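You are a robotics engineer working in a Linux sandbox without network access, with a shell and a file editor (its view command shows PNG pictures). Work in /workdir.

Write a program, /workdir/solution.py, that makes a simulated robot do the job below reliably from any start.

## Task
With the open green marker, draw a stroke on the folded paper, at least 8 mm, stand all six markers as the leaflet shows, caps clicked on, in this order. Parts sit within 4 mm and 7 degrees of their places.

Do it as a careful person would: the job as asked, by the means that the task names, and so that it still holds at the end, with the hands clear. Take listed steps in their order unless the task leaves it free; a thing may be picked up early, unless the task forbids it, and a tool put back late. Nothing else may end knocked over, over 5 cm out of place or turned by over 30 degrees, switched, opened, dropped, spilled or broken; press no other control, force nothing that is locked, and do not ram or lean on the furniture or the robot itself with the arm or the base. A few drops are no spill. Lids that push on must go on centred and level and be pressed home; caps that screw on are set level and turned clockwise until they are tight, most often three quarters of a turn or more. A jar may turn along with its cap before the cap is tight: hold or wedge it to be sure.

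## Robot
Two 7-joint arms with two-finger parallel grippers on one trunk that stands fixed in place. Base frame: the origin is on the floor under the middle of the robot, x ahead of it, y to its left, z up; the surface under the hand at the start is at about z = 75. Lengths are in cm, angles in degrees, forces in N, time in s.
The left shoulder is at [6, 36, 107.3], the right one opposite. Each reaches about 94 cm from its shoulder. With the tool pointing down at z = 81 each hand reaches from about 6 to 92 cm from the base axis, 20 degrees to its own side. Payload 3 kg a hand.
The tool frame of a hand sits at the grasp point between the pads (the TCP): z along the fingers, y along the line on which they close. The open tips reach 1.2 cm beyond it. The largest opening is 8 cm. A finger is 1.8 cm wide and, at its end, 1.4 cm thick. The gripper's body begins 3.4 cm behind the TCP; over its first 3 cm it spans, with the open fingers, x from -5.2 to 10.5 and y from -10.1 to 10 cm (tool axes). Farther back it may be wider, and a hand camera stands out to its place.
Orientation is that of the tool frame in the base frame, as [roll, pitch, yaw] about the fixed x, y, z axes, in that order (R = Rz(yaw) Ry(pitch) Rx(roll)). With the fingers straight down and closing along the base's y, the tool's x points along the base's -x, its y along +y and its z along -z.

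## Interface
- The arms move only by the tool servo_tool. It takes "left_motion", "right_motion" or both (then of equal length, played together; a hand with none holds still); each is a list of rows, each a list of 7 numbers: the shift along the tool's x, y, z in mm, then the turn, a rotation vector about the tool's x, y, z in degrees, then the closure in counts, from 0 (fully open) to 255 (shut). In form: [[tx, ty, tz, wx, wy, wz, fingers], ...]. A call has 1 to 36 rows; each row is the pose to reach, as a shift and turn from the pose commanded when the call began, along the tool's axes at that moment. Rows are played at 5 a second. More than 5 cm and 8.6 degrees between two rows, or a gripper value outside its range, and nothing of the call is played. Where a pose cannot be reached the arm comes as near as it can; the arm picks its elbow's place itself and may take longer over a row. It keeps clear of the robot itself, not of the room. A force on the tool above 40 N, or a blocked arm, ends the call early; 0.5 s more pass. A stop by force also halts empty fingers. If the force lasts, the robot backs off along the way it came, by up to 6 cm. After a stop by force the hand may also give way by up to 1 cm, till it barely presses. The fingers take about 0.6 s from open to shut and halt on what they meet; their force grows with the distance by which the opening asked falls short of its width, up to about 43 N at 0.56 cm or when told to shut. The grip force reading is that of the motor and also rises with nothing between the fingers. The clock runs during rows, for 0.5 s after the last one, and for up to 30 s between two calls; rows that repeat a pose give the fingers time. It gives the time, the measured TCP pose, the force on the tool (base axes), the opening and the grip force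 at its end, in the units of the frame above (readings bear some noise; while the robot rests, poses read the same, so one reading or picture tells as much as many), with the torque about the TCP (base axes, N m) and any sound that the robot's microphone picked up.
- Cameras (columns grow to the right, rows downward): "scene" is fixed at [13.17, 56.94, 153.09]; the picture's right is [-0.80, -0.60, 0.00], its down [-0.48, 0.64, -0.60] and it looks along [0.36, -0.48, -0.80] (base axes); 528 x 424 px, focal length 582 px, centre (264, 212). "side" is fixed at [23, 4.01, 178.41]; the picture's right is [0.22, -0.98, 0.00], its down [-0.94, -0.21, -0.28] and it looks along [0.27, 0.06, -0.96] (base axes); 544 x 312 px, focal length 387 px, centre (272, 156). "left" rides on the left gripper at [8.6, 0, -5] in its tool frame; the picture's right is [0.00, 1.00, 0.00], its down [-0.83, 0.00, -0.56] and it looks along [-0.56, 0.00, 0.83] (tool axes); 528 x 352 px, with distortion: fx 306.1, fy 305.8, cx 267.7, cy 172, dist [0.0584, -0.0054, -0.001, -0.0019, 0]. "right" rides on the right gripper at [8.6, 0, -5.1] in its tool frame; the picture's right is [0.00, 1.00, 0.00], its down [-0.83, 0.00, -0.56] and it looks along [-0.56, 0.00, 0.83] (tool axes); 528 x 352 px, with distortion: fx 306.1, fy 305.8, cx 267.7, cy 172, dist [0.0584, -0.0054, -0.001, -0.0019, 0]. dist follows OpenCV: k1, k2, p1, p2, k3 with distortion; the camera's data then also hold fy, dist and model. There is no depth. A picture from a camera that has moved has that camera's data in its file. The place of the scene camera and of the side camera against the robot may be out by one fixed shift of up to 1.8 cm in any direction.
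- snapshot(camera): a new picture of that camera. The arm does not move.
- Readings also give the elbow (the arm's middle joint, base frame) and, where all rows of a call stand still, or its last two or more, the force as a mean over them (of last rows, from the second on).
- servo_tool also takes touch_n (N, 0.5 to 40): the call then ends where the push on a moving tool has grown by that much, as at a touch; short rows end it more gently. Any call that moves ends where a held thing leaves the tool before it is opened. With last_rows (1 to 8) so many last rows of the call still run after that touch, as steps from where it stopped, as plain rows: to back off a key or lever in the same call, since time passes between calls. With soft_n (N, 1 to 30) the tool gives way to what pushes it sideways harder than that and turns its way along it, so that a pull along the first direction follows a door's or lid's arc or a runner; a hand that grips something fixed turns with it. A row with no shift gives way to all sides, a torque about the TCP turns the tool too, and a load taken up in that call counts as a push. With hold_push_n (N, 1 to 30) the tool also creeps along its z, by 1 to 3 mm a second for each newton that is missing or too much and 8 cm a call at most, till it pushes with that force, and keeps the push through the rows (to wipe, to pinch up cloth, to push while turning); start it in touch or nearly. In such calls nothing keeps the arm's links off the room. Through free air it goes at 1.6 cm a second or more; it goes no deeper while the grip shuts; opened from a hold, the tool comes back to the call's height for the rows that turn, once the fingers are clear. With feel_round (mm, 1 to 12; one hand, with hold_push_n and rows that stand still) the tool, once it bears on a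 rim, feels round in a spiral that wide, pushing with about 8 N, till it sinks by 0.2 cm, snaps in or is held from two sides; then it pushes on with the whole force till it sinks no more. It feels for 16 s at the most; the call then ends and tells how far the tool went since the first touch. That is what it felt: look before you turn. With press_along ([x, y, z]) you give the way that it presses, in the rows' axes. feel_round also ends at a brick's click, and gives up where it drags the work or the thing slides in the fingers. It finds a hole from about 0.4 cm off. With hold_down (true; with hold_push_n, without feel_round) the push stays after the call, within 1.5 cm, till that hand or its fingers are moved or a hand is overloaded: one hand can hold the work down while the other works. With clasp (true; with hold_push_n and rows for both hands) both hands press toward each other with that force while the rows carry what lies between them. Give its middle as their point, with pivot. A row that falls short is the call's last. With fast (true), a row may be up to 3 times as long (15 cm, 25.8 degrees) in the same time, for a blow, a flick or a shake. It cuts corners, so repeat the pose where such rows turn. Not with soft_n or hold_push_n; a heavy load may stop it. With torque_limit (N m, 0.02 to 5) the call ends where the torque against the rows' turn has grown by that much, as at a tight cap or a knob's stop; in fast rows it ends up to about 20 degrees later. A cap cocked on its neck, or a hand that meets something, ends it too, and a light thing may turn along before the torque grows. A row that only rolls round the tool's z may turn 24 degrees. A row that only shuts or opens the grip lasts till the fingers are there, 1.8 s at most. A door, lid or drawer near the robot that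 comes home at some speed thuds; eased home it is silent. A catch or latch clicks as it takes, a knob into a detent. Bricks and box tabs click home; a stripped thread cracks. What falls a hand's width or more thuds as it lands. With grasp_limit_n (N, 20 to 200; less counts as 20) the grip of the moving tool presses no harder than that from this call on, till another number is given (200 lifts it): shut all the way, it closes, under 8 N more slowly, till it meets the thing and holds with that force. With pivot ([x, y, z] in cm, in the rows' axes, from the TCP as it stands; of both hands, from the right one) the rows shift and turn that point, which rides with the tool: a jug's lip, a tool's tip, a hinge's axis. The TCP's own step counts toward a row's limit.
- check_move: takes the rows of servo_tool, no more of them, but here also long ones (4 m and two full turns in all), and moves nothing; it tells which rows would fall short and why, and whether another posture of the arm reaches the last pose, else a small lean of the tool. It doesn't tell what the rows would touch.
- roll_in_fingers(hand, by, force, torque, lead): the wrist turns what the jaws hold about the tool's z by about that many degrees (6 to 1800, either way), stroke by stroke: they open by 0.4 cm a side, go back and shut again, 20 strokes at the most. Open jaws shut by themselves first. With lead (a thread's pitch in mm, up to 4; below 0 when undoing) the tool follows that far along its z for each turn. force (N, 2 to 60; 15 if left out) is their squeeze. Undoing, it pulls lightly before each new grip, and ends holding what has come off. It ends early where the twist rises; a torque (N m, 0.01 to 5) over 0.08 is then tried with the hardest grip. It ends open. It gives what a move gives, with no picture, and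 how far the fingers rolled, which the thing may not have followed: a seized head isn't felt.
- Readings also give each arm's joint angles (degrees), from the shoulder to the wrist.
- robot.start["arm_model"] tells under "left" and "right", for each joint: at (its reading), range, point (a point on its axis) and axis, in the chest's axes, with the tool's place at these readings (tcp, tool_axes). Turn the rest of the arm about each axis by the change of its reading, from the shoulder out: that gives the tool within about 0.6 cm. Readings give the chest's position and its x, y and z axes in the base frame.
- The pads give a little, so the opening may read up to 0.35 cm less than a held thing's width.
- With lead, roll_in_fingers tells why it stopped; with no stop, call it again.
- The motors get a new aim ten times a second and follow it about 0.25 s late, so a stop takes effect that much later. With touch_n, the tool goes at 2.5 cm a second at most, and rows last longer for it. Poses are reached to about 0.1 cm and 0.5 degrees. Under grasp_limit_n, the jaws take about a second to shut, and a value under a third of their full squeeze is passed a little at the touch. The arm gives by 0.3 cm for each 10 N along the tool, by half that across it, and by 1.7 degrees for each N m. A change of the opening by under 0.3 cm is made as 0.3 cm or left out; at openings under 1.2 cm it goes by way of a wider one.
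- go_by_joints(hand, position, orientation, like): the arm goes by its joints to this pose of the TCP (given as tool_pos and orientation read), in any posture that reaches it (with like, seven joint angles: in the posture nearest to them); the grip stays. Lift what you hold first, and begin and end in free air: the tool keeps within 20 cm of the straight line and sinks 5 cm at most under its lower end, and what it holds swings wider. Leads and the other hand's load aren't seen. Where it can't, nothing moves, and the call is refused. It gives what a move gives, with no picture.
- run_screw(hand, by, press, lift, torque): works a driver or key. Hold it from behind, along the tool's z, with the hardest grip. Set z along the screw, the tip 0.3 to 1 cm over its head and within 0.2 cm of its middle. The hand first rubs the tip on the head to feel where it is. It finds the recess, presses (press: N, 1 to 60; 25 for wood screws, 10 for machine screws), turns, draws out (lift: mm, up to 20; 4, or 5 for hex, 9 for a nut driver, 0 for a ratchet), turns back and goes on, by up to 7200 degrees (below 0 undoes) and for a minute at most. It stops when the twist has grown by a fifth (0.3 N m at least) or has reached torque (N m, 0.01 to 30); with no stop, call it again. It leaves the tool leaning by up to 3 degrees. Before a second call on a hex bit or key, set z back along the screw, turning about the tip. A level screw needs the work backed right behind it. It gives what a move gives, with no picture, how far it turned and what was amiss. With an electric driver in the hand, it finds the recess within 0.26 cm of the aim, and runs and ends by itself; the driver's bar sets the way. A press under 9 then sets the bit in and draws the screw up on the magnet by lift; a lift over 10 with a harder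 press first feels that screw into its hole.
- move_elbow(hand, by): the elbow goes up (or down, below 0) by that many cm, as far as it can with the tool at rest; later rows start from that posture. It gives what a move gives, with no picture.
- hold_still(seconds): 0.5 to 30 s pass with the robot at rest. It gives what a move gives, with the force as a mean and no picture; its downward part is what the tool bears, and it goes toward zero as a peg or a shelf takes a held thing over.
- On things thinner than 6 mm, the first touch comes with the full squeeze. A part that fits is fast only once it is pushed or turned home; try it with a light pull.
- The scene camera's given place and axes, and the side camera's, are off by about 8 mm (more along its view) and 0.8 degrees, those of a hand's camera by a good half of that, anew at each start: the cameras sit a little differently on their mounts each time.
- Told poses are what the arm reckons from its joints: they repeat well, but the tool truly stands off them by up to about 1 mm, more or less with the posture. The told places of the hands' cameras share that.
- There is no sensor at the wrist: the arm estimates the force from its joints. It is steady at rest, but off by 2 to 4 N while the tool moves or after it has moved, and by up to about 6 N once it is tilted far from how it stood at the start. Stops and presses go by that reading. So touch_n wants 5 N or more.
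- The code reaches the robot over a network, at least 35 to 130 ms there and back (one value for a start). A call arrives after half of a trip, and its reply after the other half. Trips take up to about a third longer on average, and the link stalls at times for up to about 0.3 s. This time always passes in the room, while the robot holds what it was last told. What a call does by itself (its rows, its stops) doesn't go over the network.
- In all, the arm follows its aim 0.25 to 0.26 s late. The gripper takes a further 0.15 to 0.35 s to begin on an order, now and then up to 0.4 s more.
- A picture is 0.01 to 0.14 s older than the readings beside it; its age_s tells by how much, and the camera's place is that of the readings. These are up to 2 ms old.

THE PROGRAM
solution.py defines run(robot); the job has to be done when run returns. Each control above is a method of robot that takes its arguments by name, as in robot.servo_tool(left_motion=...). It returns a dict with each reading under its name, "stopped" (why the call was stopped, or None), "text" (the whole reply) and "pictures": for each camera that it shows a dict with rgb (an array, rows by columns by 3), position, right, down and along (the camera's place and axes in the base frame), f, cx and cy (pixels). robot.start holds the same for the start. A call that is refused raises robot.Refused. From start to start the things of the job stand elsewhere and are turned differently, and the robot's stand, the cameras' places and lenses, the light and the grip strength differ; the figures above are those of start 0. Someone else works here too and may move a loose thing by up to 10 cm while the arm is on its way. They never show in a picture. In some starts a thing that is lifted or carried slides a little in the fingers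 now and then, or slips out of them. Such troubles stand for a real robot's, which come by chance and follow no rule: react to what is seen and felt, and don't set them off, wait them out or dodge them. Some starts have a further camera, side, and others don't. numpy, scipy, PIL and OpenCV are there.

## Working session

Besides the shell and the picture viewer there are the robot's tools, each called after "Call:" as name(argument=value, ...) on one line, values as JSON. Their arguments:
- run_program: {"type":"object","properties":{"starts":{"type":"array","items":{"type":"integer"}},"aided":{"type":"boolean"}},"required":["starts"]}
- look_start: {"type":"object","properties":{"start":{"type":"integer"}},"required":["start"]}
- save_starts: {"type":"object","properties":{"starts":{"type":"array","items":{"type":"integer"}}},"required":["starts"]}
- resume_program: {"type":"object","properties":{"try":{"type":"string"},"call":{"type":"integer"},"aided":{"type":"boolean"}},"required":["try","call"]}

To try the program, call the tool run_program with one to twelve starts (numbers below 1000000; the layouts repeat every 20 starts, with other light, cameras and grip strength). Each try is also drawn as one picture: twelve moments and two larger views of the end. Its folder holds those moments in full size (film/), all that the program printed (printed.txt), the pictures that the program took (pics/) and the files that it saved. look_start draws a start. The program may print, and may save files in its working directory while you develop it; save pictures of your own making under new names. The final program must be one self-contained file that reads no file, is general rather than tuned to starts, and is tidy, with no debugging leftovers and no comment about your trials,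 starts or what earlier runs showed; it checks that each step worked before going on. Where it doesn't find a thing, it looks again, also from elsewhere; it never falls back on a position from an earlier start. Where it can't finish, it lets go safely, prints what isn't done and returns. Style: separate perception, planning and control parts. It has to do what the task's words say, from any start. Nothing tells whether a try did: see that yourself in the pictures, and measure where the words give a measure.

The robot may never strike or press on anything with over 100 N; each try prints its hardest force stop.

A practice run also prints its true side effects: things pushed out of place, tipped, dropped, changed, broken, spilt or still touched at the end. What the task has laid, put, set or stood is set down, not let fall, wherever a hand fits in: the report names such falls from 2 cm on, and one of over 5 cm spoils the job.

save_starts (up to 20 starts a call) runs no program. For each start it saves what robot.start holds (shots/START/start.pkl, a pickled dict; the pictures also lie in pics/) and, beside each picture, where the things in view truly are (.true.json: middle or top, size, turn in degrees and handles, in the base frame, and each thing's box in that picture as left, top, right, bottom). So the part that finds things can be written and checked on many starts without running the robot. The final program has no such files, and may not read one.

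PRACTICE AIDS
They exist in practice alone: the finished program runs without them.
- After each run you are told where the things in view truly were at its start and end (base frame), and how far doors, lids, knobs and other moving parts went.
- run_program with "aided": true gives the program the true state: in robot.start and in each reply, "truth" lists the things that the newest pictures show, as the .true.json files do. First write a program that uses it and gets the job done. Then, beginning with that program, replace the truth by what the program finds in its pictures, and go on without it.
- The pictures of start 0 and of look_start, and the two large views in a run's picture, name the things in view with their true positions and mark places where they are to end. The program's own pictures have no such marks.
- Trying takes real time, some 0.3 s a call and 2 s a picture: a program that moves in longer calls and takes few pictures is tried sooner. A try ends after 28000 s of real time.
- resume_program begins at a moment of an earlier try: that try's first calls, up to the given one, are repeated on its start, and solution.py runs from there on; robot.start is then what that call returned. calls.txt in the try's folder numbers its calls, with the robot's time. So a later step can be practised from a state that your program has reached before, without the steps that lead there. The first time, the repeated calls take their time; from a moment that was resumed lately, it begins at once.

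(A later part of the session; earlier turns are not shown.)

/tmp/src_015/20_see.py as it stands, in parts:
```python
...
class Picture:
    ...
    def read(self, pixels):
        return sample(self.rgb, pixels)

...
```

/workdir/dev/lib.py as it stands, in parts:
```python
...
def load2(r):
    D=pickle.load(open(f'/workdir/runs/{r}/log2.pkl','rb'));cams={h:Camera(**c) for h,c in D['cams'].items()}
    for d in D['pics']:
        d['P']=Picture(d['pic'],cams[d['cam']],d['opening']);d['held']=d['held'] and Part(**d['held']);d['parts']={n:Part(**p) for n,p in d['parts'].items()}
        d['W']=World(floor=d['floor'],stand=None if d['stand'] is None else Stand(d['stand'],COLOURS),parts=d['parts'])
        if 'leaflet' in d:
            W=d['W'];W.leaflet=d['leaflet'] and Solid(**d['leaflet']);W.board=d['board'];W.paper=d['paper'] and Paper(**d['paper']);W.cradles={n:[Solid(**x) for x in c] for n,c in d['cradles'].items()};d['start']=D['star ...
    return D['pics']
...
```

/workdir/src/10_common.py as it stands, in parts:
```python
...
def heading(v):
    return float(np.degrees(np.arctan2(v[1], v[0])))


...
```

```bash
cd /workdir; cat src/32_grasp.py
```

```text
# ---- Grasps, and the ways to put a part where it belongs ----

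RELEASE_OPENING = 2.9
HOVER = 0.9
STROKE_LENGTH = 2.2
PEN_LIFT = 4.5


@dataclass(frozen=True, eq=False)
class Grasp:
    """The tool's pose, the part in the tool frame, and the opening with which the fingers come."""
    pose: np.ndarray
    held: Part
    opening: float
    cost: float


@dataclass(frozen=True, eq=False)
class Delivery:
    """Tool poses from which a part's place is looked at, over it, and with the part in it."""
    before: np.ndarray
    over: np.ndarray
    seated: np.ndarray
    cost: float


@dataclass(frozen=True, eq=False)
class Stroke:
    """The pen points along `way` and down by `slope`, and is pulled back. It steps `aside` to uncover the stroke."""
    middle: np.ndarray
    way: np.ndarray
    slope: float
    aside: float

    def pose(self, held, height):
        """The tool pose with the held pen's tip at that height over the beginning of the stroke."""
        axis = turn(np.cross(UP, self.way), self.slope) @ self.way
        tip = self.middle + self.way * STROKE_LENGTH / 2 + height * UP
        goal = replace(held, centre=tip - axis * held.length / 2, axis=axis)
        return tool_placing(held, goal, tool_rotation(heading(self.way) + 180))

    def lookout(self, held):
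        """The tool pose from which the hand's camera sees the stroke."""
        pose = self.pose(held, PEN_LIFT)
        eye, ray = apply(pose, CAMERA_PLACE), pose[:3, :3] @ [-0.33, 0, 1]
        seen = eye + ray * (self.middle[2] - eye[2]) / ray[2]
        return shifted(pose, self.middle - seen + self.aside * np.cross(UP, self.way))


def gripped_width(held):
    skew = abs(held.axis[1])
    across = np.sqrt(max(0, 1 - skew ** 2))
    return held.length * skew + 2 * RADIUS * across if skew > 0.7 else (2 * RADIUS + FINGER_WIDTH * skew) / across


def between_pads(held):
    """Shutting the fingers brings a part to their middle and squares it to the pads."""
    keep = [0, 1, 0] if abs(held.axis[1]) > 0.7 else [1, 0, 1]
    return replace(held, centre=held.centre * [1, 0, 1], axis=unit(held.axis * keep))


def is_deliverable(held):
    """A part can be put in place if its top points to the camera's side or to the palm."""
    return held.axis @ unit([1, 0, -1]) > 0.4


def tool_placing(held, goal, rotation):
    """The tool pose, turned as little as can be from a rotation, that puts a held part at a goal."""
    rotation = swing(rotation @ held.axis, goal.axis) @ rotation
    return pose_of(goal.centre - rotation @ held.centre, rotation)


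def grips(part):
    """Points to grip and tool rotations, each with a cost. A cap gripped askew turns square to the pads."""
    if part.upright and part.kind == "cap":
        return [(part.centre + UP * (part.length / 2 - 1.1), tool_rotation(yaw, tilt), abs(tilt) / 30)
                for tilt in (0, 40, -40) for yaw in range(0, 360, 30)]
    if part.upright:
        return [(part.at(8.7), tool_rotation(180 + yaw, tilt), abs(yaw) / 60 + abs(tilt + 80) / 20)
                for tilt in (-80, -65, -50) for yaw in range(-120, 121, 30)]
    yaw = heading(part.axis)
    slope = swing(level(yaw), part.axis)
    places = (1.8, 2.5, 1.1) if part.kind == "cap" else (7.5, 6.6, 8.4, 10.0, 5.0, 3.0)
    found = [(part.at(place), slope @ tool_rotation(yaw + about, tilt), 0.7 * rank + abs(tilt - 5) / 15)
             for rank, place in enumerate(places) for about in (180, 0) for tilt in (5, 0, 13, 22, -12, 35, -25)]
    if part.kind == "cap":
        found += [(part.centre, tool_rotation(yaw + about + skew, tilt), 1 + abs(skew) / 10 + abs(tilt) / 20)
                  for about in (90, -90) for skew in (0, 12, -12) for tilt in (0, 15, -15, 30, -30)]
        found += [(part.centre, tool_rotation(yaw + about + skew, tilt), abs(skew) / 14 + abs(tilt - 5) / 15)
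                  for about in (180, 0) for skew in (15, -15, 32, -32) for tilt in (5, 22, -12, 35, -25)]
    return found


def over_floor(point, rotation, floor):
    """The tool pose at a point, or so much higher that the finger tips just clear the floor."""
    tips = FINGER_REACH * abs(rotation[2, 2]) + FINGER_WIDTH / 2 * abs(rotation[2, 0])
    return pose_of(point + UP * max(0, floor + 0.25 + tips - point[2]), rotation)


def pushes(part):
    """Points of a part and level pushes on them, each with the part as it then comes to rest."""
    along = level(heading(part.axis))
    across, half = np.cross(UP, along), 0 if part.upright else part.length / 2 - RADIUS
    for sense, length in itertools.product((-1, 1), (3, 6)):
        for aside in (0, -0.6, 0.6):
            by = sense * length * along
            yield part.centre - sense * half * along + aside * across, by, part.moved(pose_of(by))
        by = sense * length * across
        yield part.centre, by, part.moved(pose_of(by))
        for end in (-along, along) if half > 4 else ():
            pivot = part.centre - 3 * end
            yield part.centre + 4 * end, by, part.moved(pose_of(pivot, swing(end, 7 * end + by)) @ pose_of(-pivot))


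def seat_of(part, world):
    """The part where it belongs, and how deep it goes in there."""
    if part.kind != "cap":
        foot = world.stand.hole(part.colour) - HOLE_DEPTH * UP
        return replace(part, centre=foot + UP * part.length / 2, axis=UP), HOLE_DEPTH
    marker = world.parts[part.colour + " marker"]
    return replace(part, centre=marker.at(CAP_SEAT + part.length / 2), axis=marker.axis), marker.length - CAP_SEAT


class Handling:
    """Chooses how parts are gripped, brought to their places and laid down."""

    def __init__(self, planner):
        self.planner = planner
        self.world = planner.world
        self.failed = []

    def floor_under(self, part):
        """The height of what a part rests on: the table, the board, or the paper."""
        world = self.world
        if part.lowest < world.floor - BOARD_THICKNESS / 2:
            return world.floor - BOARD_THICKNESS
        return world.floor + PAPER_THICKNESS * (world.paper is not None and world.paper.distance(part.centre) < 2.5)

    def grasps(self, part):
        """The grasps that touch nothing else, the cheapest first. None is tried again that failed twice."""
        floor, found = self.floor_under(part), []
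        for point, rotation, cost in grips(part):
            pose = over_floor(point, rotation, floor)
            held = part.moved(inverse(pose))
            if self.planner.hand_gap(pose, hand_balls(gripped_width(held)), [part.name], floor - 0.3)[0] < 0.1:
                continue
            failures = sum(norm((pose - other)[:3, 3]) < 1.3 and pose[:3, 1] @ other[:3, 1] > 0.98 for other in self.failed)
            if failures > 1:
                continue
            cost += 4 * failures
            for play in (1.7, 1.1, 0.7):
                opening = gripped_width(held) + play
                gap = self.planner.hand_gap(pose, hand_balls(opening), [part.name], floor - 0.3)[0]
                if gap > 0.15:
                    found.append(Grasp(pose, between_pads(held), opening, cost + (1.7 - play) + max(0, 0.5 - gap)))
                    break
        return sorted(found, key=lambda grasp: grasp.cost)

    def reachable(self, hand, grasps):
        """Those of the grasps that an arm can come down to, the cheapest first."""
        found = []
        for grasp in grasps:
            way = self.planner.approach(hand, [grasp.pose], hand_balls(grasp.opening))
            if way and way[0] < MOST_STRAIN - 1:
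                found.append(replace(grasp, cost=grasp.cost + 0.3 * way[0]))
                if len(found) >= 8:
                    break
        return sorted(found, key=lambda grasp: grasp.cost)

    def delivery(self, hand, held):
        goal, depth = seat_of(held, self.world)
        empty, loaded = hand_balls(RELEASE_OPENING), hand_balls(2 * RADIUS, held)
        best = None
        for back in (9, 5) if held.kind == "cap" else (14, 10, 6):
            for yaw in range(0, 360, 30) if held.axis[2] < -0.8 else (0, 6, -6, 12, -12, 20, -20, 30, -30, 42, -42):
                seated = tool_placing(held, goal, tool_rotation(self.world.stand.yaw + 180 + yaw))
                over = shifted(seated, (depth + HOVER) * goal.axis)
                before, away = over @ pose_of([0, 0, -back]), seated @ pose_of([0, 0, -5])
                gap = self.planner.hand_gap([over, seated, away], empty, [held.colour + " marker"]).min()
                way = gap > 0.25 and self.planner.approach(hand, [before, over, seated, away], loaded)
                if way:
                    cost = way[0] + abs(yaw) / 40 * (held.axis[2] >= -0.8) + 3 * max(0, 0.8 - gap)
                    if best is None or cost < best.cost:
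                        best = Delivery(before, over, seated, cost)
            if best and best.cost < 5:
                break
        return best

    def stroke(self, hand, held):
        """A stroke on the paper that leaves room round the hand and the pen, or None."""
        paper, planner = self.world.paper.pose, self.planner
        yaw = heading(paper[:3, 0] * np.sign(paper[0, 0]))
        empty, loaded = hand_balls(2 * RADIUS), hand_balls(2 * RADIUS, held)
        for about, along, slope, aside in itertools.product((0, 30, -30, 60, -60, 90, -90, 180), (0, -2, -3.8, 3.8),
                                                            (27, 23, 19, 32), (4.5, -4.5)):
            stroke = Stroke(paper[:3, 3] + along * level(yaw), level(yaw + about), slope, aside)
            start = stroke.pose(held, 0.0)
            path = [*np.linspace(stroke.lookout(held), stroke.pose(held, PEN_LIFT), 4),
                    start, shifted(start, -STROKE_LENGTH * stroke.way)]
            if (planner.hand_gap(path, empty).min() > 0.6 and planner.hand_gap(path, loaded, floor=0).min() > 0.8
                    and planner.approach(hand, [path[0], path[-1]], loaded)):
                return stroke
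        return None

    def direct(self, part):
        """A hand and a grasp with which a part can go straight to its place, or None."""
        grasps = [grasp for grasp in self.grasps(part) if is_deliverable(grasp.held)]
        for hand in (nearer_hand(part.centre), nearer_hand(-part.centre)):
            options = []
            for grasp in self.reachable(hand, grasps)[:5]:
                delivery = self.delivery(hand, grasp.held)
                if delivery:
                    options.append((grasp.cost + 0.4 * delivery.cost, grasp))
                    if delivery.cost < 4:
                        break
            if options:
                return hand, min(options, key=lambda option: option[0])[1]
        return None

    def free_spots(self, near, without=()):
        """Places on the board with room round them, the nearest first."""
        world = self.world
        spots = apply(world.board, [[x, y, 0] for x in np.arange(-11, 11.1, 2) for y in np.arange(-32, 32.1, 2)])
        room = np.min([solid.distance(spots + UP) for solid in world.solids(without)], axis=0)
        if world.paper is not None:
            room = np.minimum(room, world.paper.distance(spots) + 2)
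        cost = np.linalg.norm(spots - near, axis=1) + 5 * np.maximum(0, 6.5 - room)
        chosen = []
        for spot in spots[np.argsort(cost)][room[np.argsort(cost)] > 3]:
            if all(norm(spot - other) > 3.5 for other in chosen):
                chosen.append(spot)
        return chosen

    def lay_downs(self, hand, held, near):
        """Tool poses that set a held part on the board, each with the part as it then rests."""
        shape = hand_balls(gripped_width(held) + 1.3)
        for spot in self.free_spots(near, [held.name])[:12]:
            for yaw in (0, 45, -45, 90, -90, 135, -135, 180):
                if abs(held.axis[2]) > 0.9:
                    rest = replace(held, centre=spot + UP * held.length / 2, axis=-np.sign(held.axis[2]) * UP)
                else:
                    rest = replace(held, centre=spot + UP * RADIUS, axis=level(yaw))
                pose = tool_placing(held, rest, tool_rotation(yaw - heading(tool_rotation(0) @ held.axis)))
                drop = max(0.1, self.world.floor + 0.25 - (apply(pose, shape[:, :3])[:, 2] - shape[:, 3]).min())
                pose = shifted(pose, drop * UP)
                clear = min(solid.distance(rest.spine).min() for solid in self.world.solids([held.name])) > 2.5
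                if (drop < 1.3 and clear and self.planner.hand_gap(pose, shape, [held.name], 0)[0] > 0.6
                        and self.planner.approach(hand, [pose], shape)):
                    yield pose, rest

    def better_place(self, hand, held, near):
        """Where to set a held part down so that it can then go straight to its place, or None."""
        tries = itertools.islice(self.lay_downs(hand, held, near), 12)
        return next(((pose, rest) for pose, rest in tries if self.direct(rest)), None)

    def indirect(self, part):
        """A hand and a grasp with which a part can be moved to a better place, or None."""
        grasps = [grasp for grasp in self.grasps(part) if grasp.held.axis[2] < 0.9]
        for hand in (nearer_hand(part.centre), nearer_hand(-part.centre)):
            for grasp in self.reachable(hand, grasps)[:4]:
                if self.better_place(hand, grasp.held, part.centre):
                    return hand, grasp
        return None

    def shove(self, part):
        """A hand, a pose for its shut fingers, a push from there that gives a part more room, and its new place."""
        floor, shape, solids = self.floor_under(part), hand_balls(0), self.world.solids([part.name])

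        def room(rest):
            gaps = np.min([solid.distance(rest.spine) for solid in solids], axis=0)
            return np.minimum(gaps, 8).mean() + min(gaps.min(), 2)
        for point, by, rest in sorted(pushes(part), key=lambda push: -room(push[2])):
            if room(rest) < room(part) - 0.3:
                break
            for tilt, yaw, back in itertools.product((0, 22, -22), (0, 180, 90, -90, 40, -40), (2.1, 2.7, 3.4)):
                start = over_floor(np.array([*point[:2], floor]) - back * unit(by),
                                   tool_rotation(self.world.stand.yaw + yaw, tilt), floor)
                way = by + (back - 1.9) * unit(by)
                path = [shifted(start, share * way) for share in np.linspace(0, 1, 8)]
                if (self.planner.hand_gap(start, shape, floor=floor - 0.3)[0] > 0.2
                        and self.planner.hand_gap(path, shape, [part.name], floor - 0.3).min() > 0.2):
                    for hand in (nearer_hand(point), nearer_hand(-point)):
                        if self.planner.approach(hand, [start, path[-1]], shape):
                            return hand, start, way, rest
        return None
```

```bash
cd /workdir; python3 dev/rep.py 019_start63 | cut -c1-220 | head -90; cat runs/019_start63/printed.txt | head -40
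```

```text
== 019_start63 335 end real 4329.27
 stroke ['1.96'] loose .69 .61 .72 .74 .78 .78 .70 .66 .80 .88 .81 .93 .85 .93 .90 .87 .97 .25 .20 .23 .22 .85 .84 .85 .92 .91 .89 .91 .92 .74 .90 .96 .88 .95 .90 .92 | pre .89 .82 .81 .84 .89 .90 .68 .79 .84 1.00 .91 .8
 standing .99 .99 1.00 .98 .88 1.00 .05 .00 .99 .91 .88 .75 .97 .94 .86 .93 .96 1.00 | slid grem.25 grem.21 grem.19 grem.13 blam.15 blam.55 redc.13
 hollow -0.8 -2.3 -1.2 5.4 1.3 -1.5 1.5 8.8 1.3 8.9 1.4 -1.5 -4.5 5.1 1.5 5.4 1.4 5.5 1.5 4.8 1.5 -1.5 -1.0 -3.3 1.5 8.9 1.2 9.7 1.3 -1.5 -8.0 8.9 1.2 1.5 1.5 -1.5 1.4
 heard thud:- thud:- thud:- snap:19.2 snap:11.5 snap:13.8 | in 2.68 0.02* -0.01 0.04 -0.06 0.00 3.00 2.88* 3.06* 3.08* 3.07* 3.07 0.01* 0.08 0.21 -0.01 | touches 24 | find_stand 5 lay 4
     73   96.6 p21 FAULT part green marker [-0.97  3.47  0.  ]
    116  165.9 p27 FAULT paper [ 8.39 -2.66  0.  ]
    124  182.0 p27 SETBACK draw there is no room to draw with the marker held like this
    147  218.2 p32 FAULT slide green marker (0.58 -10.09)
    402  646.2 p78 FAULT slide black marker (-1.52 -5.16)
    495  791.8 p95 SETBACK stand_marker the purple marker did not go into its place
    553  894.5 p107 FAULT stand [-2.93 -2.86  0.  ]
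    556  901.6 p107 FAULT drop <green cap [ 51.86 -17.58  94.15] [-0.002, 0.009, 1.0]>
    557  903.8 p107   .. servo_tool heard: thud
    558  905.3 p107 SETBACK bring fault
    616 1018.1 p119 SETBACK bring there is no way to the stand
    706 1257.7 p132 REFUSED go_by_joints it found no way there; nothing moved
    708 1259.1 p132 REFUSED go_by_joints it found no way there; nothing moved
    710 1260.2 p132 REFUSED go_by_joints it found no way there; nothing moved
    712 1261.1 p132 REFUSED go_by_joints it found no way there; nothing moved
    713 1261.1 p132 REFUSED go_by_joints it found no way there; nothing moved
    714 1261.1 p132 REFUSED go_by_joints it found no way there; nothing moved
    716 1262.2 p132 REFUSED go_by_joints it found no way there; nothing moved
    718 1263.1 p132 REFUSED go_by_joints it found no way there; nothing moved
    729 1314.4 p134 SETBACK make_room the right hand met something on its way
    743 1334.5 p137 REFUSED go_by_joints it found no way there; nothing moved
    745 1336.0 p137 REFUSED go_by_joints it found no way there; nothing moved
    747 1337.0 p137 REFUSED go_by_joints it found no way there; nothing moved
    749 1337.9 p137 REFUSED go_by_joints it found no way there; nothing moved
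    750 1337.9 p137 REFUSED go_by_joints it found no way there; nothing moved
    751 1337.9 p137 REFUSED go_by_joints it found no way there; nothing moved
    753 1339.0 p137 REFUSED go_by_joints it found no way there; nothing moved
    755 1339.9 p137 REFUSED go_by_joints it found no way there; nothing moved
    765 1389.2 p139 SETBACK make_room the right hand met something on its way
    836 1569.1 p149   .. servo_tool heard: thud
    888 1644.1 p164 SETBACK find the orange cap was not found
    932 1719.4 p176 SETBACK find the orange cap was not found
    944 1739.1 p179   .. go_by_joints stopped (right hand): the force on the tool passed its limit at 135 N (the readings are from after the stop); the commanded pose is now the measured one
    944 1739.1 p179 SETBACK swing_to the arm was stopped on its way
    989 1801.3 p192 SETBACK find the orange cap was not found
   1076 2038.0 p209 FAULT slide blue cap (0.26 18.65)
   1117 2119.5 p216 FAULT slide blue cap (0.55 23.20)
   1119 2123.9 p216 FAULT drop <blue cap [ 64.76 -21.57  99.8 ] [-0.007, -0.008, 1.0]>
   1120 2125.8 p216   .. servo_tool heard: thud
   1121 2127.3 p216 SETBACK bring fault
   1131 2143.1 p218 SETBACK inspect the right hand met something on its way
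   1140 2157.4 p220 SETBACK inspect the right hand met something on its way
   1149 2171.5 p222 SETBACK inspect the right hand met something on its way
   1164 2199.6 p225 SETBACK inspect the left hand met something on its way
   1179 2225.8 p228 SETBACK inspect the left hand met something on its way
   1194 2252.6 p231 SETBACK inspect the left hand met something on its way
   1209 2279.3 p234 SETBACK inspect the left hand met something on its way
   1308 2440.7 p253 REFUSED go_by_joints it found no way there; nothing moved
   1310 2442.1 p253 REFUSED go_by_joints it found no way there; nothing moved
   1312 2443.1 p253 REFUSED go_by_joints it found no way there; nothing moved
   1314 2444.1 p253 REFUSED go_by_joints it found no way there; nothing moved
   1315 2444.1 p253 REFUSED go_by_joints it found no way there; nothing moved
   1316 2444.1 p253 REFUSED go_by_joints it found no way there; nothing moved
   1318 2445.2 p253 REFUSED go_by_joints it found no way there; nothing moved
   1319 2445.2 p253 REFUSED go_by_joints it found no way there; nothing moved
   1329 2459.8 p255 REFUSED go_by_joints it found no way there; nothing moved
   1331 2461.0 p255 REFUSED go_by_joints it found no way there; nothing moved
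   1332 2461.0 p255 REFUSED go_by_joints it found no way there; nothing moved
   1333 2461.0 p255 REFUSED go_by_joints it found no way there; nothing moved
   1336 2464.2 p255 REFUSED go_by_joints it found no way there; nothing moved
   1338 2465.5 p255 REFUSED go_by_joints it found no way there; nothing moved
   1339 2465.5 p255 REFUSED go_by_joints it found no way there; nothing moved
   1341 2466.4 p255 REFUSED go_by_joints it found no way there; nothing moved
   1341 2466.4 p255 SETBACK take there is no way to the green cap
   1361 2498.0 p260 REFUSED go_by_joints it found no way there; nothing moved
   1363 2499.2 p260 REFUSED go_by_joints it found no way there; nothing moved
   1364 2499.2 p260 REFUSED go_by_joints it found no way there; nothing moved
   1365 2499.2 p260 REFUSED go_by_joints it found no way there; nothing moved
   1368 2502.5 p260 REFUSED go_by_joints it found no way there; nothing moved
   1370 2503.7 p260 REFUSED go_by_joints it found no way there; nothing moved
   1371 2503.7 p260 REFUSED go_by_joints it found no way there; nothing moved
   1373 2504.6 p260 REFUSED go_by_joints it found no way there; nothing moved
   1373 2504.6 p260 SETBACK take there is no way to the green cap
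   1394 2535.9 p264 REFUSED go_by_joints it found no way there; nothing moved
   1396 2537.2 p264 REFUSED go_by_joints it found no way there; nothing moved
   1398 2538.4 p264 REFUSED go_by_joints it found no way there; nothing moved
   1400 2539.3 p264 REFUSED go_by_joints it found no way there; nothing moved
   1401 2539.3 p264 REFUSED go_by_joints it found no way there; nothing moved
   1402 2539.3 p264 REFUSED go_by_joints it found no way there; nothing moved
   1404 2540.4 p264 REFUSED go_by_joints it found no way there; nothing moved
   1406 2541.2 p264 REFUSED go_by_joints it found no way there; nothing moved
   1413 2553.6 p265 REFUSED go_by_joints it found no way there; nothing moved
   1415 2554.9 p265 REFUSED go_by_joints it found no way there; nothing moved
   1416 2554.9 p265 REFUSED go_by_joints it found no way there; nothing moved
   1418 2555.8 p265 REFUSED go_by_joints it found no way there; nothing moved
Setback: there is no room to draw with the marker held like this
Setback: the purple marker did not go into its place
Setback: fault
Setback: there is no way to the stand
Setback: the right hand met something on its way
Setback: the right hand met something on its way
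Setback: the orange cap was not found
Setback: the orange cap was not found
Setback: the arm was stopped on its way
Setback: the orange cap was not found
Setback: fault
Setback: the right hand met something on its way
Setback: the right hand met something on its way
Setback: the right hand met something on its way
Setback: the left hand met something on its way
Setback: the left hand met something on its way
Setback: the left hand met something on its way
Setback: the left hand met something on its way
Setback: there is no way to the green cap
Setback: there is no way to the green cap
Setback: there is no way to the green cap
Setback: there is no way to the green cap
Setback: the orange cap was not found
Setback: the orange cap was not found
Setback: the orange cap was not found
Setback: the orange cap was not found
Not done: the green cap, the orange cap
```

```bash
cd /workdir; awk '$1>=395 && $1<=560' runs/019_start63/debug.txt | cut -c1-230 | head -120
```

```text
 395  636.4 p77 pre black marker [-0.14  0.08 -0.02] 0.68
 399  643.2 p77 gripped <black marker [-0.56  0.    0.03] [0.996, -0.0, -0.088]> 1.48
 402  646.2 p78     fit_held 0.65
 402  646.2 p78   own <black marker [-0.69 -0.02  0.04] [0.995, -0.002, -0.098]> 0.15 True
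 402  646.2 p78 hold black marker [-0.69 -0.02  0.04] lean 5.6 side -0.1 w 1.46 err [-0.1  -0.03  0.01] tilt 89.6/90 yaw 1/0.0
 402  646.2 p78 FAULT slide black marker (-1.52 -5.16)
 402  646.2 p78 > bring left
 408  656.2 p79     fit_held 0.70
 408  656.2 p79   own <black marker [-0.65 -0.03  0.39] [0.98, -0.001, -0.198]> 0.55 True
 408  656.2 p79 hold black marker [-0.65 -0.03  0.39] lean 11.4 side -0.1 w 1.46 err [ 0.38  0.06 -0.11] tilt 11.0/5 yaw -178/1.0
 411  661.6 p80     fit_held 0.88
 411  661.6 p80   side <black marker [-0.68 -0.09 -0.08] [0.995, 0.004, -0.1]>
 411  661.6 p80     fit_held 0.89
 411  661.6 p80 hold black marker [-0.65 -0.03 -0.03] lean 5.8 side -0.1 w 1.46 err [-0.05  0.06 -0.11] tilt 5.3/5 yaw -178/1.0
 411  661.6 p80     stand_change [ 0.07 -0.06  0.03  0.35]
 415  669.4 p81     fit_held 0.82
 415  669.4 p81   own <black marker [-0.68 -0.02 -0.04] [0.996, -0.006, -0.091]> 0.02 False
 415  669.4 p81 hold black marker [-0.65 -0.03 -0.03] lean 5.8 side -0.1 w 1.46 err [-0.11  0.11 -0.08] tilt 0.1/1 yaw -40/1.0
 416  675.1 p81 in (0 0 0) 0.00 [0.04 0.01 0.02] [-1.3  0.4 -0.5]
 422  682.9 p82     fit_standing 0.88
 422  682.9 p82 standing True <black marker [63.49 -2.68 83.9 ] [-0.002, 0.008, 1.0]> (63.60 -2.80 84.00)
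 422  682.9 p82 > stand_marker purple
 422  682.9 p82 > find purple marker
 433  699.2 p85     fit_loose 0.80
 433  699.2 p85 inspect <purple marker [ 47.69 -35.01  77.25] [1.0, 0.012, 0.014]> -> <purple marker [ 47.67 -35.04  77.39] [1.0, 0.013, 0.004]> err [-0.13 -0.04 -0.11] tilt 89.7/90 yaw 1/0.0
 433  699.2 p85 > take <purple marker [ 47.67 -35.04  77.39] [1.0, 0.013, 0.004]> right G(<purple marker [-0.25  0.    0.02] [0.996, -0.0, -0.087]> open 3.3 cost 0.1)
 437  709.7 p86 pre purple marker [-0.1   0.07  0.03] 0.79
 440  715.6 p86 gripped <purple marker [-0.24  0.    0.04] [0.996, 0.0, -0.09]> 1.46
 443  718.6 p87     fit_held 0.76
 443  718.6 p87   own <purple marker [-0.18 -0.03  0.03] [0.995, 0.001, -0.102]> 0.04 False
 443  718.6 p87 hold purple marker [-0.24  0.    0.04] lean 5.2 side 0.0 w 1.46 err [-0.14  0.04 -0.15] tilt 89.7/90 yaw 1/0.0
 443  718.6 p87 > bring right
 449  729.4 p88     fit_held 0.91
 449  729.4 p88   own <purple marker [-0.17  0.    0.03] [0.995, -0.005, -0.104]> 0.04 False
 449  729.4 p88 hold purple marker [-0.24  0.    0.04] lean 5.2 side 0.0 w 1.46 err [ 0.04 -0.04  0.  ] tilt 0.2/0 yaw 133/-5.0
 452  734.8 p89     fit_held 0.93
 452  734.8 p89   side <purple marker [-0.23  0.01  0.15] [0.997, -0.002, -0.079]>
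 452  734.8 p89     fit_held 0.95
 452  734.8 p89 hold purple marker [-0.18 -0.   -0.11] lean 4.5 side -0.2 w 1.46 err [-0.09 -0.02  0.08] tilt 0.6/0 yaw 37/-5.0
 452  734.8 p89     stand_change [-0.13  0.01 -0.12  0.4 ]
 457  743.6 p90     fit_held 0.99
 457  743.6 p90   own <purple marker [-0.19 -0.01 -0.11] [0.997, -0.005, -0.078]> 0.02 False
 457  743.6 p90 hold purple marker [-0.18 -0.   -0.11] lean 4.5 side -0.2 w 1.46 err [-0.12  0.06 -0.01] tilt 0.2/0 yaw 105/-5.0
 458  746.7 p90   .. servo_tool stopped in row 7 (right hand): the force on the tool changed by as much as was asked; the commanded pose now lies on the row's line, as far along as the tool got
 459  747.8 p90   .. servo_tool stopped in row 3 (right hand): the force on the tool changed by as much as was asked; the commanded pose now lies on the row's line, as far along as the tool got
 459  747.8 p90 in (0 0 0) 3.00 [0.05 0.01 3.03] [-1.2  0.7  4.8]
 462  750.2 p91     fit_held 0.99
 462  750.2 p91   own <purple marker [-0.19 -0.01 -0.11] [0.997, -0.006, -0.078]> 0.02 False
 462  750.2 p91 hold purple marker [-0.18 -0.   -0.11] lean 4.5 side -0.2 w 1.46 err [-0.09  0.05  0.03] tilt 0.2/0 yaw 113/-5.0
 467  758.0 p91   .. servo_tool stopped in row 8 (right hand): the force on the tool changed by as much as was asked; the commanded pose now lies on the row's line, as far along as the tool got
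 468  759.2 p91   .. servo_tool stopped in row 3 (right hand): the force on the tool changed by as much as was asked; the commanded pose now lies on the row's line, as far along as the tool got
 468  759.2 p91 in (-0.17 0 0) 2.88 [-0.23 -0.01  2.82] [-1.3  3.5  0.2]
 471  761.6 p92     fit_held 0.99
 471  761.6 p92   own <purple marker [-0.19 -0.01 -0.11] [0.998, -0.008, -0.07]> 0.04 False
 471  761.6 p92 hold purple marker [-0.18 -0.   -0.11] lean 4.5 side -0.2 w 1.46 err [-0.13 -0.02 -0.01] tilt 0.2/0 yaw 119/-5.0
 476  769.3 p92   .. servo_tool stopped in row 7 (right hand): the force on the tool changed by as much as was asked; the commanded pose now lies on the row's line, as far along as the tool got
 477  770.6 p92   .. servo_tool stopped in row 3 (right hand): the force on the tool changed by as much as was asked; the commanded pose now lies on the row's line, as far along as the tool got
 477  770.6 p92 in (0.17 0 0) 3.06 [ 0.27 -0.07  3.02] [-3.4  2.   2.5]
 480  773.0 p93     fit_held 0.99
 480  773.0 p93   own <purple marker [-0.19 -0.01 -0.11] [0.998, -0.008, -0.07]> 0.04 False
 480  773.0 p93 hold purple marker [-0.18 -0.   -0.11] lean 4.5 side -0.2 w 1.46 err [-0.11  0.02  0.03] tilt 0.2/0 yaw 113/-5.0
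 482  777.0 p93   .. servo_tool stopped in row 7 (right hand): the force on the tool changed by as much as was asked; the commanded pose now lies on the row's line, as far along as the tool got
 483  778.3 p93   .. servo_tool stopped in row 3 (right hand): the force on the tool changed by as much as was asked; the commanded pose now lies on the row's line, as far along as the tool got
 483  778.3 p93 in (0 0.17 0) 3.08 [0.05 0.23 3.05] [-1.2  2.5  3. ]
 486  780.7 p94     fit_held 0.99
 486  780.7 p94   own <purple marker [-0.19 -0.01 -0.11] [0.998, -0.008, -0.069]> 0.04 False
 486  780.7 p94 hold purple marker [-0.18 -0.   -0.11] lean 4.5 side -0.2 w 1.46 err [-0.12  0.03  0.01] tilt 0.2/0 yaw 109/-5.0
 491  788.3 p94   .. servo_tool stopped in row 7 (right hand): the force on the tool changed by as much as was asked; the commanded pose now lies on the row's line, as far along as the tool got
 492  789.4 p94   .. servo_tool stopped in row 3 (right hand): the force on the tool changed by as much as was asked; the commanded pose now lies on the row's line, as far along as the tool got
 492  789.4 p94 in (0 -0.17 0) 3.07 [ 0.09 -0.2   3.02] [-2.   4.4  0.9]
 495  791.8 p95     fit_held 0.99
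 495  791.8 p95   own <purple marker [-0.19 -0.01 -0.11] [0.998, -0.008, -0.069]> 0.04 False
 495  791.8 p95 hold purple marker [-0.18 -0.   -0.11] lean 4.5 side -0.2 w 1.46 err [-0.13 -0.    0.01] tilt 0.2/1 yaw -63/-5.0
 495  791.8 p95 SETBACK stand_marker the purple marker did not go into its place
 497  796.2 p95 > stand_marker purple
 497  796.2 p95 > bring right
 501  802.2 p96     fit_held 0.97
 501  802.2 p96   own <purple marker [-0.18 -0.   -0.11] [0.997, -0.009, -0.072]> 0.05 False
 501  802.2 p96 hold purple marker [-0.18 -0.   -0.11] lean 4.5 side -0.2 w 1.46 err [-0.15  0.01  0.08] tilt 0.2/0 yaw -139/-5.0
 504  807.1 p97     fit_held 0.84
 504  807.1 p97   side <purple marker [-0.22  0.02  0.16] [0.998, -0.003, -0.07]>
 504  807.1 p97     fit_held 0.97
 504  807.1 p97 hold purple marker [-0.18 -0.   -0.11] lean 4.0 side -0.5 w 1.46 err [-0.15  0.01  0.08] tilt 0.5/0 yaw 17/-5.0
 504  807.1 p97     stand_change [-0.11  0.04 -0.12  0.39]
 509  816.1 p98     fit_held 0.99
 509  816.1 p98   own <purple marker [-0.19 -0.01 -0.11] [0.998, -0.008, -0.068]> 0.01 False
 509  816.1 p98 hold purple marker [-0.18 -0.   -0.11] lean 4.0 side -0.5 w 1.46 err [-0.16  0.04  0.01] tilt 0.1/1 yaw -104/-5.0
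 510  819.2 p98   .. servo_tool stopped in row 7 (right hand): the force on the tool changed by as much as was asked; the commanded pose now lies on the row's line, as far along as the tool got
 511  820.4 p98   .. servo_tool stopped in row 3 (right hand): the force on the tool changed by as much as was asked; the commanded pose now lies on the row's line, as far along as the tool got
 511  820.4 p98 in (0 0 0) 3.07 [ 0.04 -0.03  3.04] [-1.9  2.6  3.2]
 514  822.8 p99     fit_held 0.99
 514  822.8 p99   own <purple marker [-0.19 -0.01 -0.11] [0.998, -0.008, -0.068]> 0.01 False
 514  822.8 p99 hold purple marker [-0.18 -0.   -0.11] lean 4.0 side -0.5 w 1.46 err [-0.08  0.04  0.  ] tilt 0.1/1 yaw -97/-5.0
 518  829.5 p99   .. servo_tool stopped in row 8 (right hand): the force on the tool changed by as much as was asked; the commanded pose now lies on the row's line, as far along as the tool got
 519  833.2 p99 in (-0.17 0 0) 0.01 [-0.22 -0.03  0.04] [-2.4  2.8  3. ]
 525  840.9 p100     fit_standing 1.00
 525  840.9 p100 standing True <purple marker [ 63.64 -25.18  84.32] [-0.011, 0.008, 1.0]> (63.70 -25.20 84.40)
 525  840.9 p100 > put_cap green
 525  840.9 p100 > find green cap
 536  857.6 p103     fit_loose 0.88
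 543  873.5 p105     hollowness 0.00
 543  873.5 p105     hollowness 0.00
 543  873.5 p105     hollowness 0.00
 543  873.5 p105     hollowness -0.81
 543  873.5 p105     hollowness -2.31
 543  873.5 p105 inspect <green cap [ 58.46 -43.55  76.75] [-0.348, 0.938, 0.002]> -> <green cap [ 58.52 -43.56  76.69] [0.367, -0.93, 0.014]> err [-0.08  0.04 -0.01] tilt 89.2/90 yaw -68/110.0
 543  873.5 p105 > take <green cap [ 58.52 -43.56  76.69] [0.367, -0.93, 0.014]> right G(<green cap [-0.05 -0.    0.62] [0.996, 0.0, -0.087]> open 3.3 cost 0.2)
 547  885.5 p106 pre green cap [ 0.03 -0.01  0.02] 0.84
 550  891.3 p106 gripped <green cap [-0.06 -0.    0.57] [0.996, 0.0, -0.087]> 1.52
 553  894.5 p107     fit_held 0.71
 553  894.5 p107   own <green cap [-0.01 -0.02  0.56] [0.996, -0.001, -0.087]> 0.04 False
 553  894.5 p107 hold green cap [-0.06 -0.    0.57] lean 5.0 side 0.0 w 1.52 err [-0.09 -0.01  0.  ] tilt 89.1/90 yaw -68/112.0
 553  894.5 p107 FAULT stand [-2.93 -2.86  0.  ]
 553  894.5 p107 > bring right
 556  901.6 p107 FAULT drop <green cap [ 51.86 -17.58  94.15] [-0.002, 0.009, 1.0]>
 557  903.8 p107   .. servo_tool heard: thud
 558  905.3 p107 SETBACK bring fault
 560  908.4 p107 > put_cap green
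 560  908.4 p107 > find green cap
```

```bash
cd /workdir; cat > dev/t20.py <<'E'
exec(open('/workdir/dev/lib.py').read())
L=load2(sys.argv[1]);last=None
for i,d in enumerate(L):
    t=d['truth'].get('marker stand')
    if t is None or d['stand'] is None: continue
    s=(tuple(np.round(d['stand'][:3,3],2)),round(heading(d['stand'][:3,0]),2),tuple(t['centre']),t['yaw'])
    if s!=last: print(i,d['n'],d['name'][-30:],'bel',np.array(s[0]),s[1],'true',s[2],s[3],'n',t['n'])
    last=s
E
python3 dev/t20.py 019_start63 | head -50; grep -n "calibrate" runs/019_start63/debug.txt; awk '$1>=73 && $1<=200' runs/019_start63/debug.txt | cut -c1-200 | grep -v "fit_held\|own <" | head -50
```

```text
1 7 _code/work/attempt/survey/view bel [ 62.62 -14.28  80.2 ] 0.45 true (63.0, -14.0, 78.0) -90.0 n 7
3 15 /attempt/survey/calibrate/view bel [ 62.64 -13.39  80.2 ] 0.57 true (63.0, -14.0, 78.0) -90.0 n 15
11 42 rvey/calibrate/find_stand/view bel [ 62.92 -14.    80.09] 0.24 true (63.0, -14.0, 78.0) -90.0 n 42
12 45 /attempt/survey/calibrate/view bel [ 62.65 -14.61  80.2 ] 0.44 true (63.0, -14.0, 78.0) -90.0 n 45
19 67 etch/_ffind/find/overview/view bel [ 62.98 -13.99  80.1 ] 0.83 true (63.0, -14.0, 78.0) -90.0 n 67
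43 216 stand_marker/set_in/check_hold bel [ 62.99 -13.98  80.1 ] 0.85 true (63.0, -14.0, 78.0) -90.0 n 216
53 271 stand_marker/set_in/check_hold bel [ 62.97 -13.99  80.1 ] 0.77 true (63.0, -14.0, 78.0) -90.0 n 271
63 326 stand_marker/set_in/check_hold bel [ 63.   -13.99  80.1 ] 0.7 true (63.0, -14.0, 78.0) -90.0 n 326
72 373 stand_marker/set_in/check_hold bel [ 63.03 -13.99  80.1 ] 0.66 true (63.0, -14.0, 78.0) -90.0 n 373
81 415 stand_marker/set_in/check_hold bel [ 63.05 -14.    80.1 ] 0.72 true (63.0, -14.0, 78.0) -90.0 n 415
90 457 stand_marker/set_in/check_hold bel [ 63.02 -14.    80.1 ] 0.78 true (63.0, -14.0, 78.0) -90.0 n 457
98 509 stand_marker/set_in/check_hold bel [ 62.99 -13.99  80.1 ] 0.84 true (63.0, -14.0, 78.0) -90.0 n 509
108 564 etch/_ffind/find/overview/view bel [ 60.05 -16.84  80.1 ] 2.84 true (63.0, -14.0, 78.0) -90.0 n 564
118 613 et_in/bring/measure_stand/view bel [ 58.95 -14.01  80.1 ] -179.17 true (63.0, -14.0, 78.0) -90.0 n 613
120 630 etch/_ffind/find/overview/view bel [ 59.09 -14.03  80.1 ] -179.24 true (63.0, -14.0, 78.0) -90.0 n 630
154 855 fetch/_ffind/find/inspect/view bel [ 59.09 -14.03  80.1 ] -179.24 true (62.2, -13.2, 78.0) -93.0 n 855
229 1184 etch/_ffind/find/overview/view bel [ 59.09 -14.03  80.1 ] -179.24 true (62.2, -13.3, 78.0) -93.0 n 1184
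245 1265 et_in/bring/measure_stand/view bel [ 62.14 -13.28  80.1 ] -1.9 true (62.2, -13.3, 78.0) -93.0 n 1265
247 1276 resent/measure_hold/check_hold bel [ 62.19 -13.32  80.09] -1.84 true (62.2, -13.3, 78.0) -93.0 n 1276
249 1283 empt/put_cap/set_in/check_hold bel [ 62.21 -13.27  80.09] -1.88 true (62.2, -13.3, 78.0) -93.0 n 1283
319 1683 empt/put_cap/set_in/check_hold bel [ 62.21 -13.29  80.09] -1.94 true (62.2, -13.3, 78.0) -93.0 n 1683
330 1752 empt/put_cap/set_in/check_hold bel [ 62.2  -13.27  80.09] -1.98 true (62.2, -13.3, 78.0) -93.0 n 1752
3:  36   45.8 p10 calibrate right True [ 62.92 -14.    80.09] 0.24 [-0.47  0.31  0.36] [-0.    0.04]
5:  64   84.8 p18 calibrate left True [ 63.07 -14.    80.08] 0.34 [ 0.2   0.55 -0.72] [0.03 0.01]
  73   96.6 p21     fit_loose 0.69
  73   96.6 p21 inspect <green marker [47.36  6.81 77.2 ] [1.0, 0.012, -0.001]> -> <green marker [47.5   6.94 77.44] [1.0, 0.012, -0.003]> err [ 0.1  -0.06 -0.06] tilt 90.2/90 yaw 1/0.0
  73   96.6 p21 FAULT part green marker [-0.97  3.47  0.  ]
  73   96.6 p21 > make_room <green marker [46.54 10.42 77.44] [1.0, 0.012, -0.003]>
  88  125.7 p21 > find green marker
  97  135.7 p24     fit_loose 0.61
  97  135.7 p24 inspect <green marker [47.52  7.04 77.02] [1.0, 0.015, 0.011]> -> <green marker [47.47  6.97 77.51] [1.0, 0.013, -0.002]> err [ 0.07 -0.03  0.01] tilt 90.1/90 yaw 1/0.0
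  97  135.7 p24 > take <green marker [47.47  6.97 77.51] [1.0, 0.013, -0.002]> left G(<green marker [-0.6  -0.    0.05] [0.996, 0.0, -0.087]> open 3.3 cost 0.1)
 101  144.5 p25 pre green marker [-0.12  0.04  0.01] 0.89
 107  153.8 p25 gripped <green marker [-0.54  0.    0.11] [0.997, -0.0, -0.083]> 1.48
 110  156.8 p26 hold green marker [-0.89 -0.01  0.13] lean 3.9 side -0.3 w 1.46 err [-0.24  0.   -0.03] tilt 91.0/90 yaw 1/0.0
 113  161.9 p26 > find_paper right
 116  165.9 p27     stand_change [-0.04  0.17  0.   -0.04]
 116  165.9 p27 FAULT paper [ 8.39 -2.66  0.  ]
 116  165.9 p27 > lay_down left
 124  182.0 p27 SETBACK draw there is no room to draw with the marker held like this
 124  182.0 p27 > draw green
 124  182.0 p27 > find green marker
 134  197.1 p30     fit_loose 0.72
 134  197.1 p30 inspect <green marker [46.94 -0.32 76.66] [1.0, 0.005, 0.012]> -> <green marker [47.02 -0.35 76.58] [1.0, 0.001, -0.002]> err [ 0.02 -0.05 -0.12] tilt 90.1/90 yaw 0/-1.0
 134  197.1 p30 > take <green marker [47.02 -0.35 76.58] [1.0, 0.001, -0.002]> right G(<green marker [-0.53 -0.    0.79] [0.996, 0.0, -0.087]> open 3.3 cost 0.1)
 138  205.9 p31 pre green marker [-0.2   0.02  0.02] 0.82
 144  215.2 p31 gripped <green marker [-0.51 -0.    0.82] [0.996, -0.0, -0.088]> 1.46
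 147  218.2 p32 hold green marker [-0.75 -0.02  0.83] lean 4.9 side -0.3 w 1.46 err [-0.17 -0.01 -0.08] tilt 90.3/90 yaw 0/0.0
 147  218.2 p32 FAULT slide green marker (0.58 -10.09)
 147  218.2 p32 > lay_down right
 154  231.3 p32 > find green marker
 163  242.6 p35     fit_loose 0.74
 163  242.6 p35 inspect <green marker [46.61 -0.24 76.74] [1.0, 0.012, 0.019]> -> <green marker [46.69 -0.3  76.56] [1.0, 0.006, -0.002]> err [-0.01 -0.1  -0.14] tilt 90.1/90 yaw 0/0.0
 163  242.6 p35 > take <green marker [46.69 -0.3  76.56] [1.0, 0.006, -0.002]> right G(<green marker [-0.53  0.    0.81] [0.996, -0.0, -0.087]> open 3.3 cost 0.1)
 167  251.0 p36 pre green marker [-0.2   0.08  0.02] 0.81
 170  256.9 p36 gripped <green marker [-0.52 -0.    0.86] [0.996, -0.0, -0.087]> 1.46
 173  259.8 p37 hold green marker [-0.64 -0.02  0.87] lean 6.3 side -0.1 w 1.46 err [-0.05 -0.04 -0.09] tilt 88.7/90 yaw 0/0.0
 175  265.0 p37 > find_paper left
 179  270.2 p38     stand_change [ 0.05  0.2  -0.   -0.09]
 189  285.8 p39 hold green marker [-0.64 -0.02  0.87] lean 6.3 side -0.1 w 1.46 err [-0.11 -0.   -0.16] tilt 116.9/118 yaw -0/0.0
 189  285.8 p39     is_paper True
 195  299.2 p39 pen 27 [ 48.12 -13.86  75.93] [-1.8 -0.3  5.4]
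```

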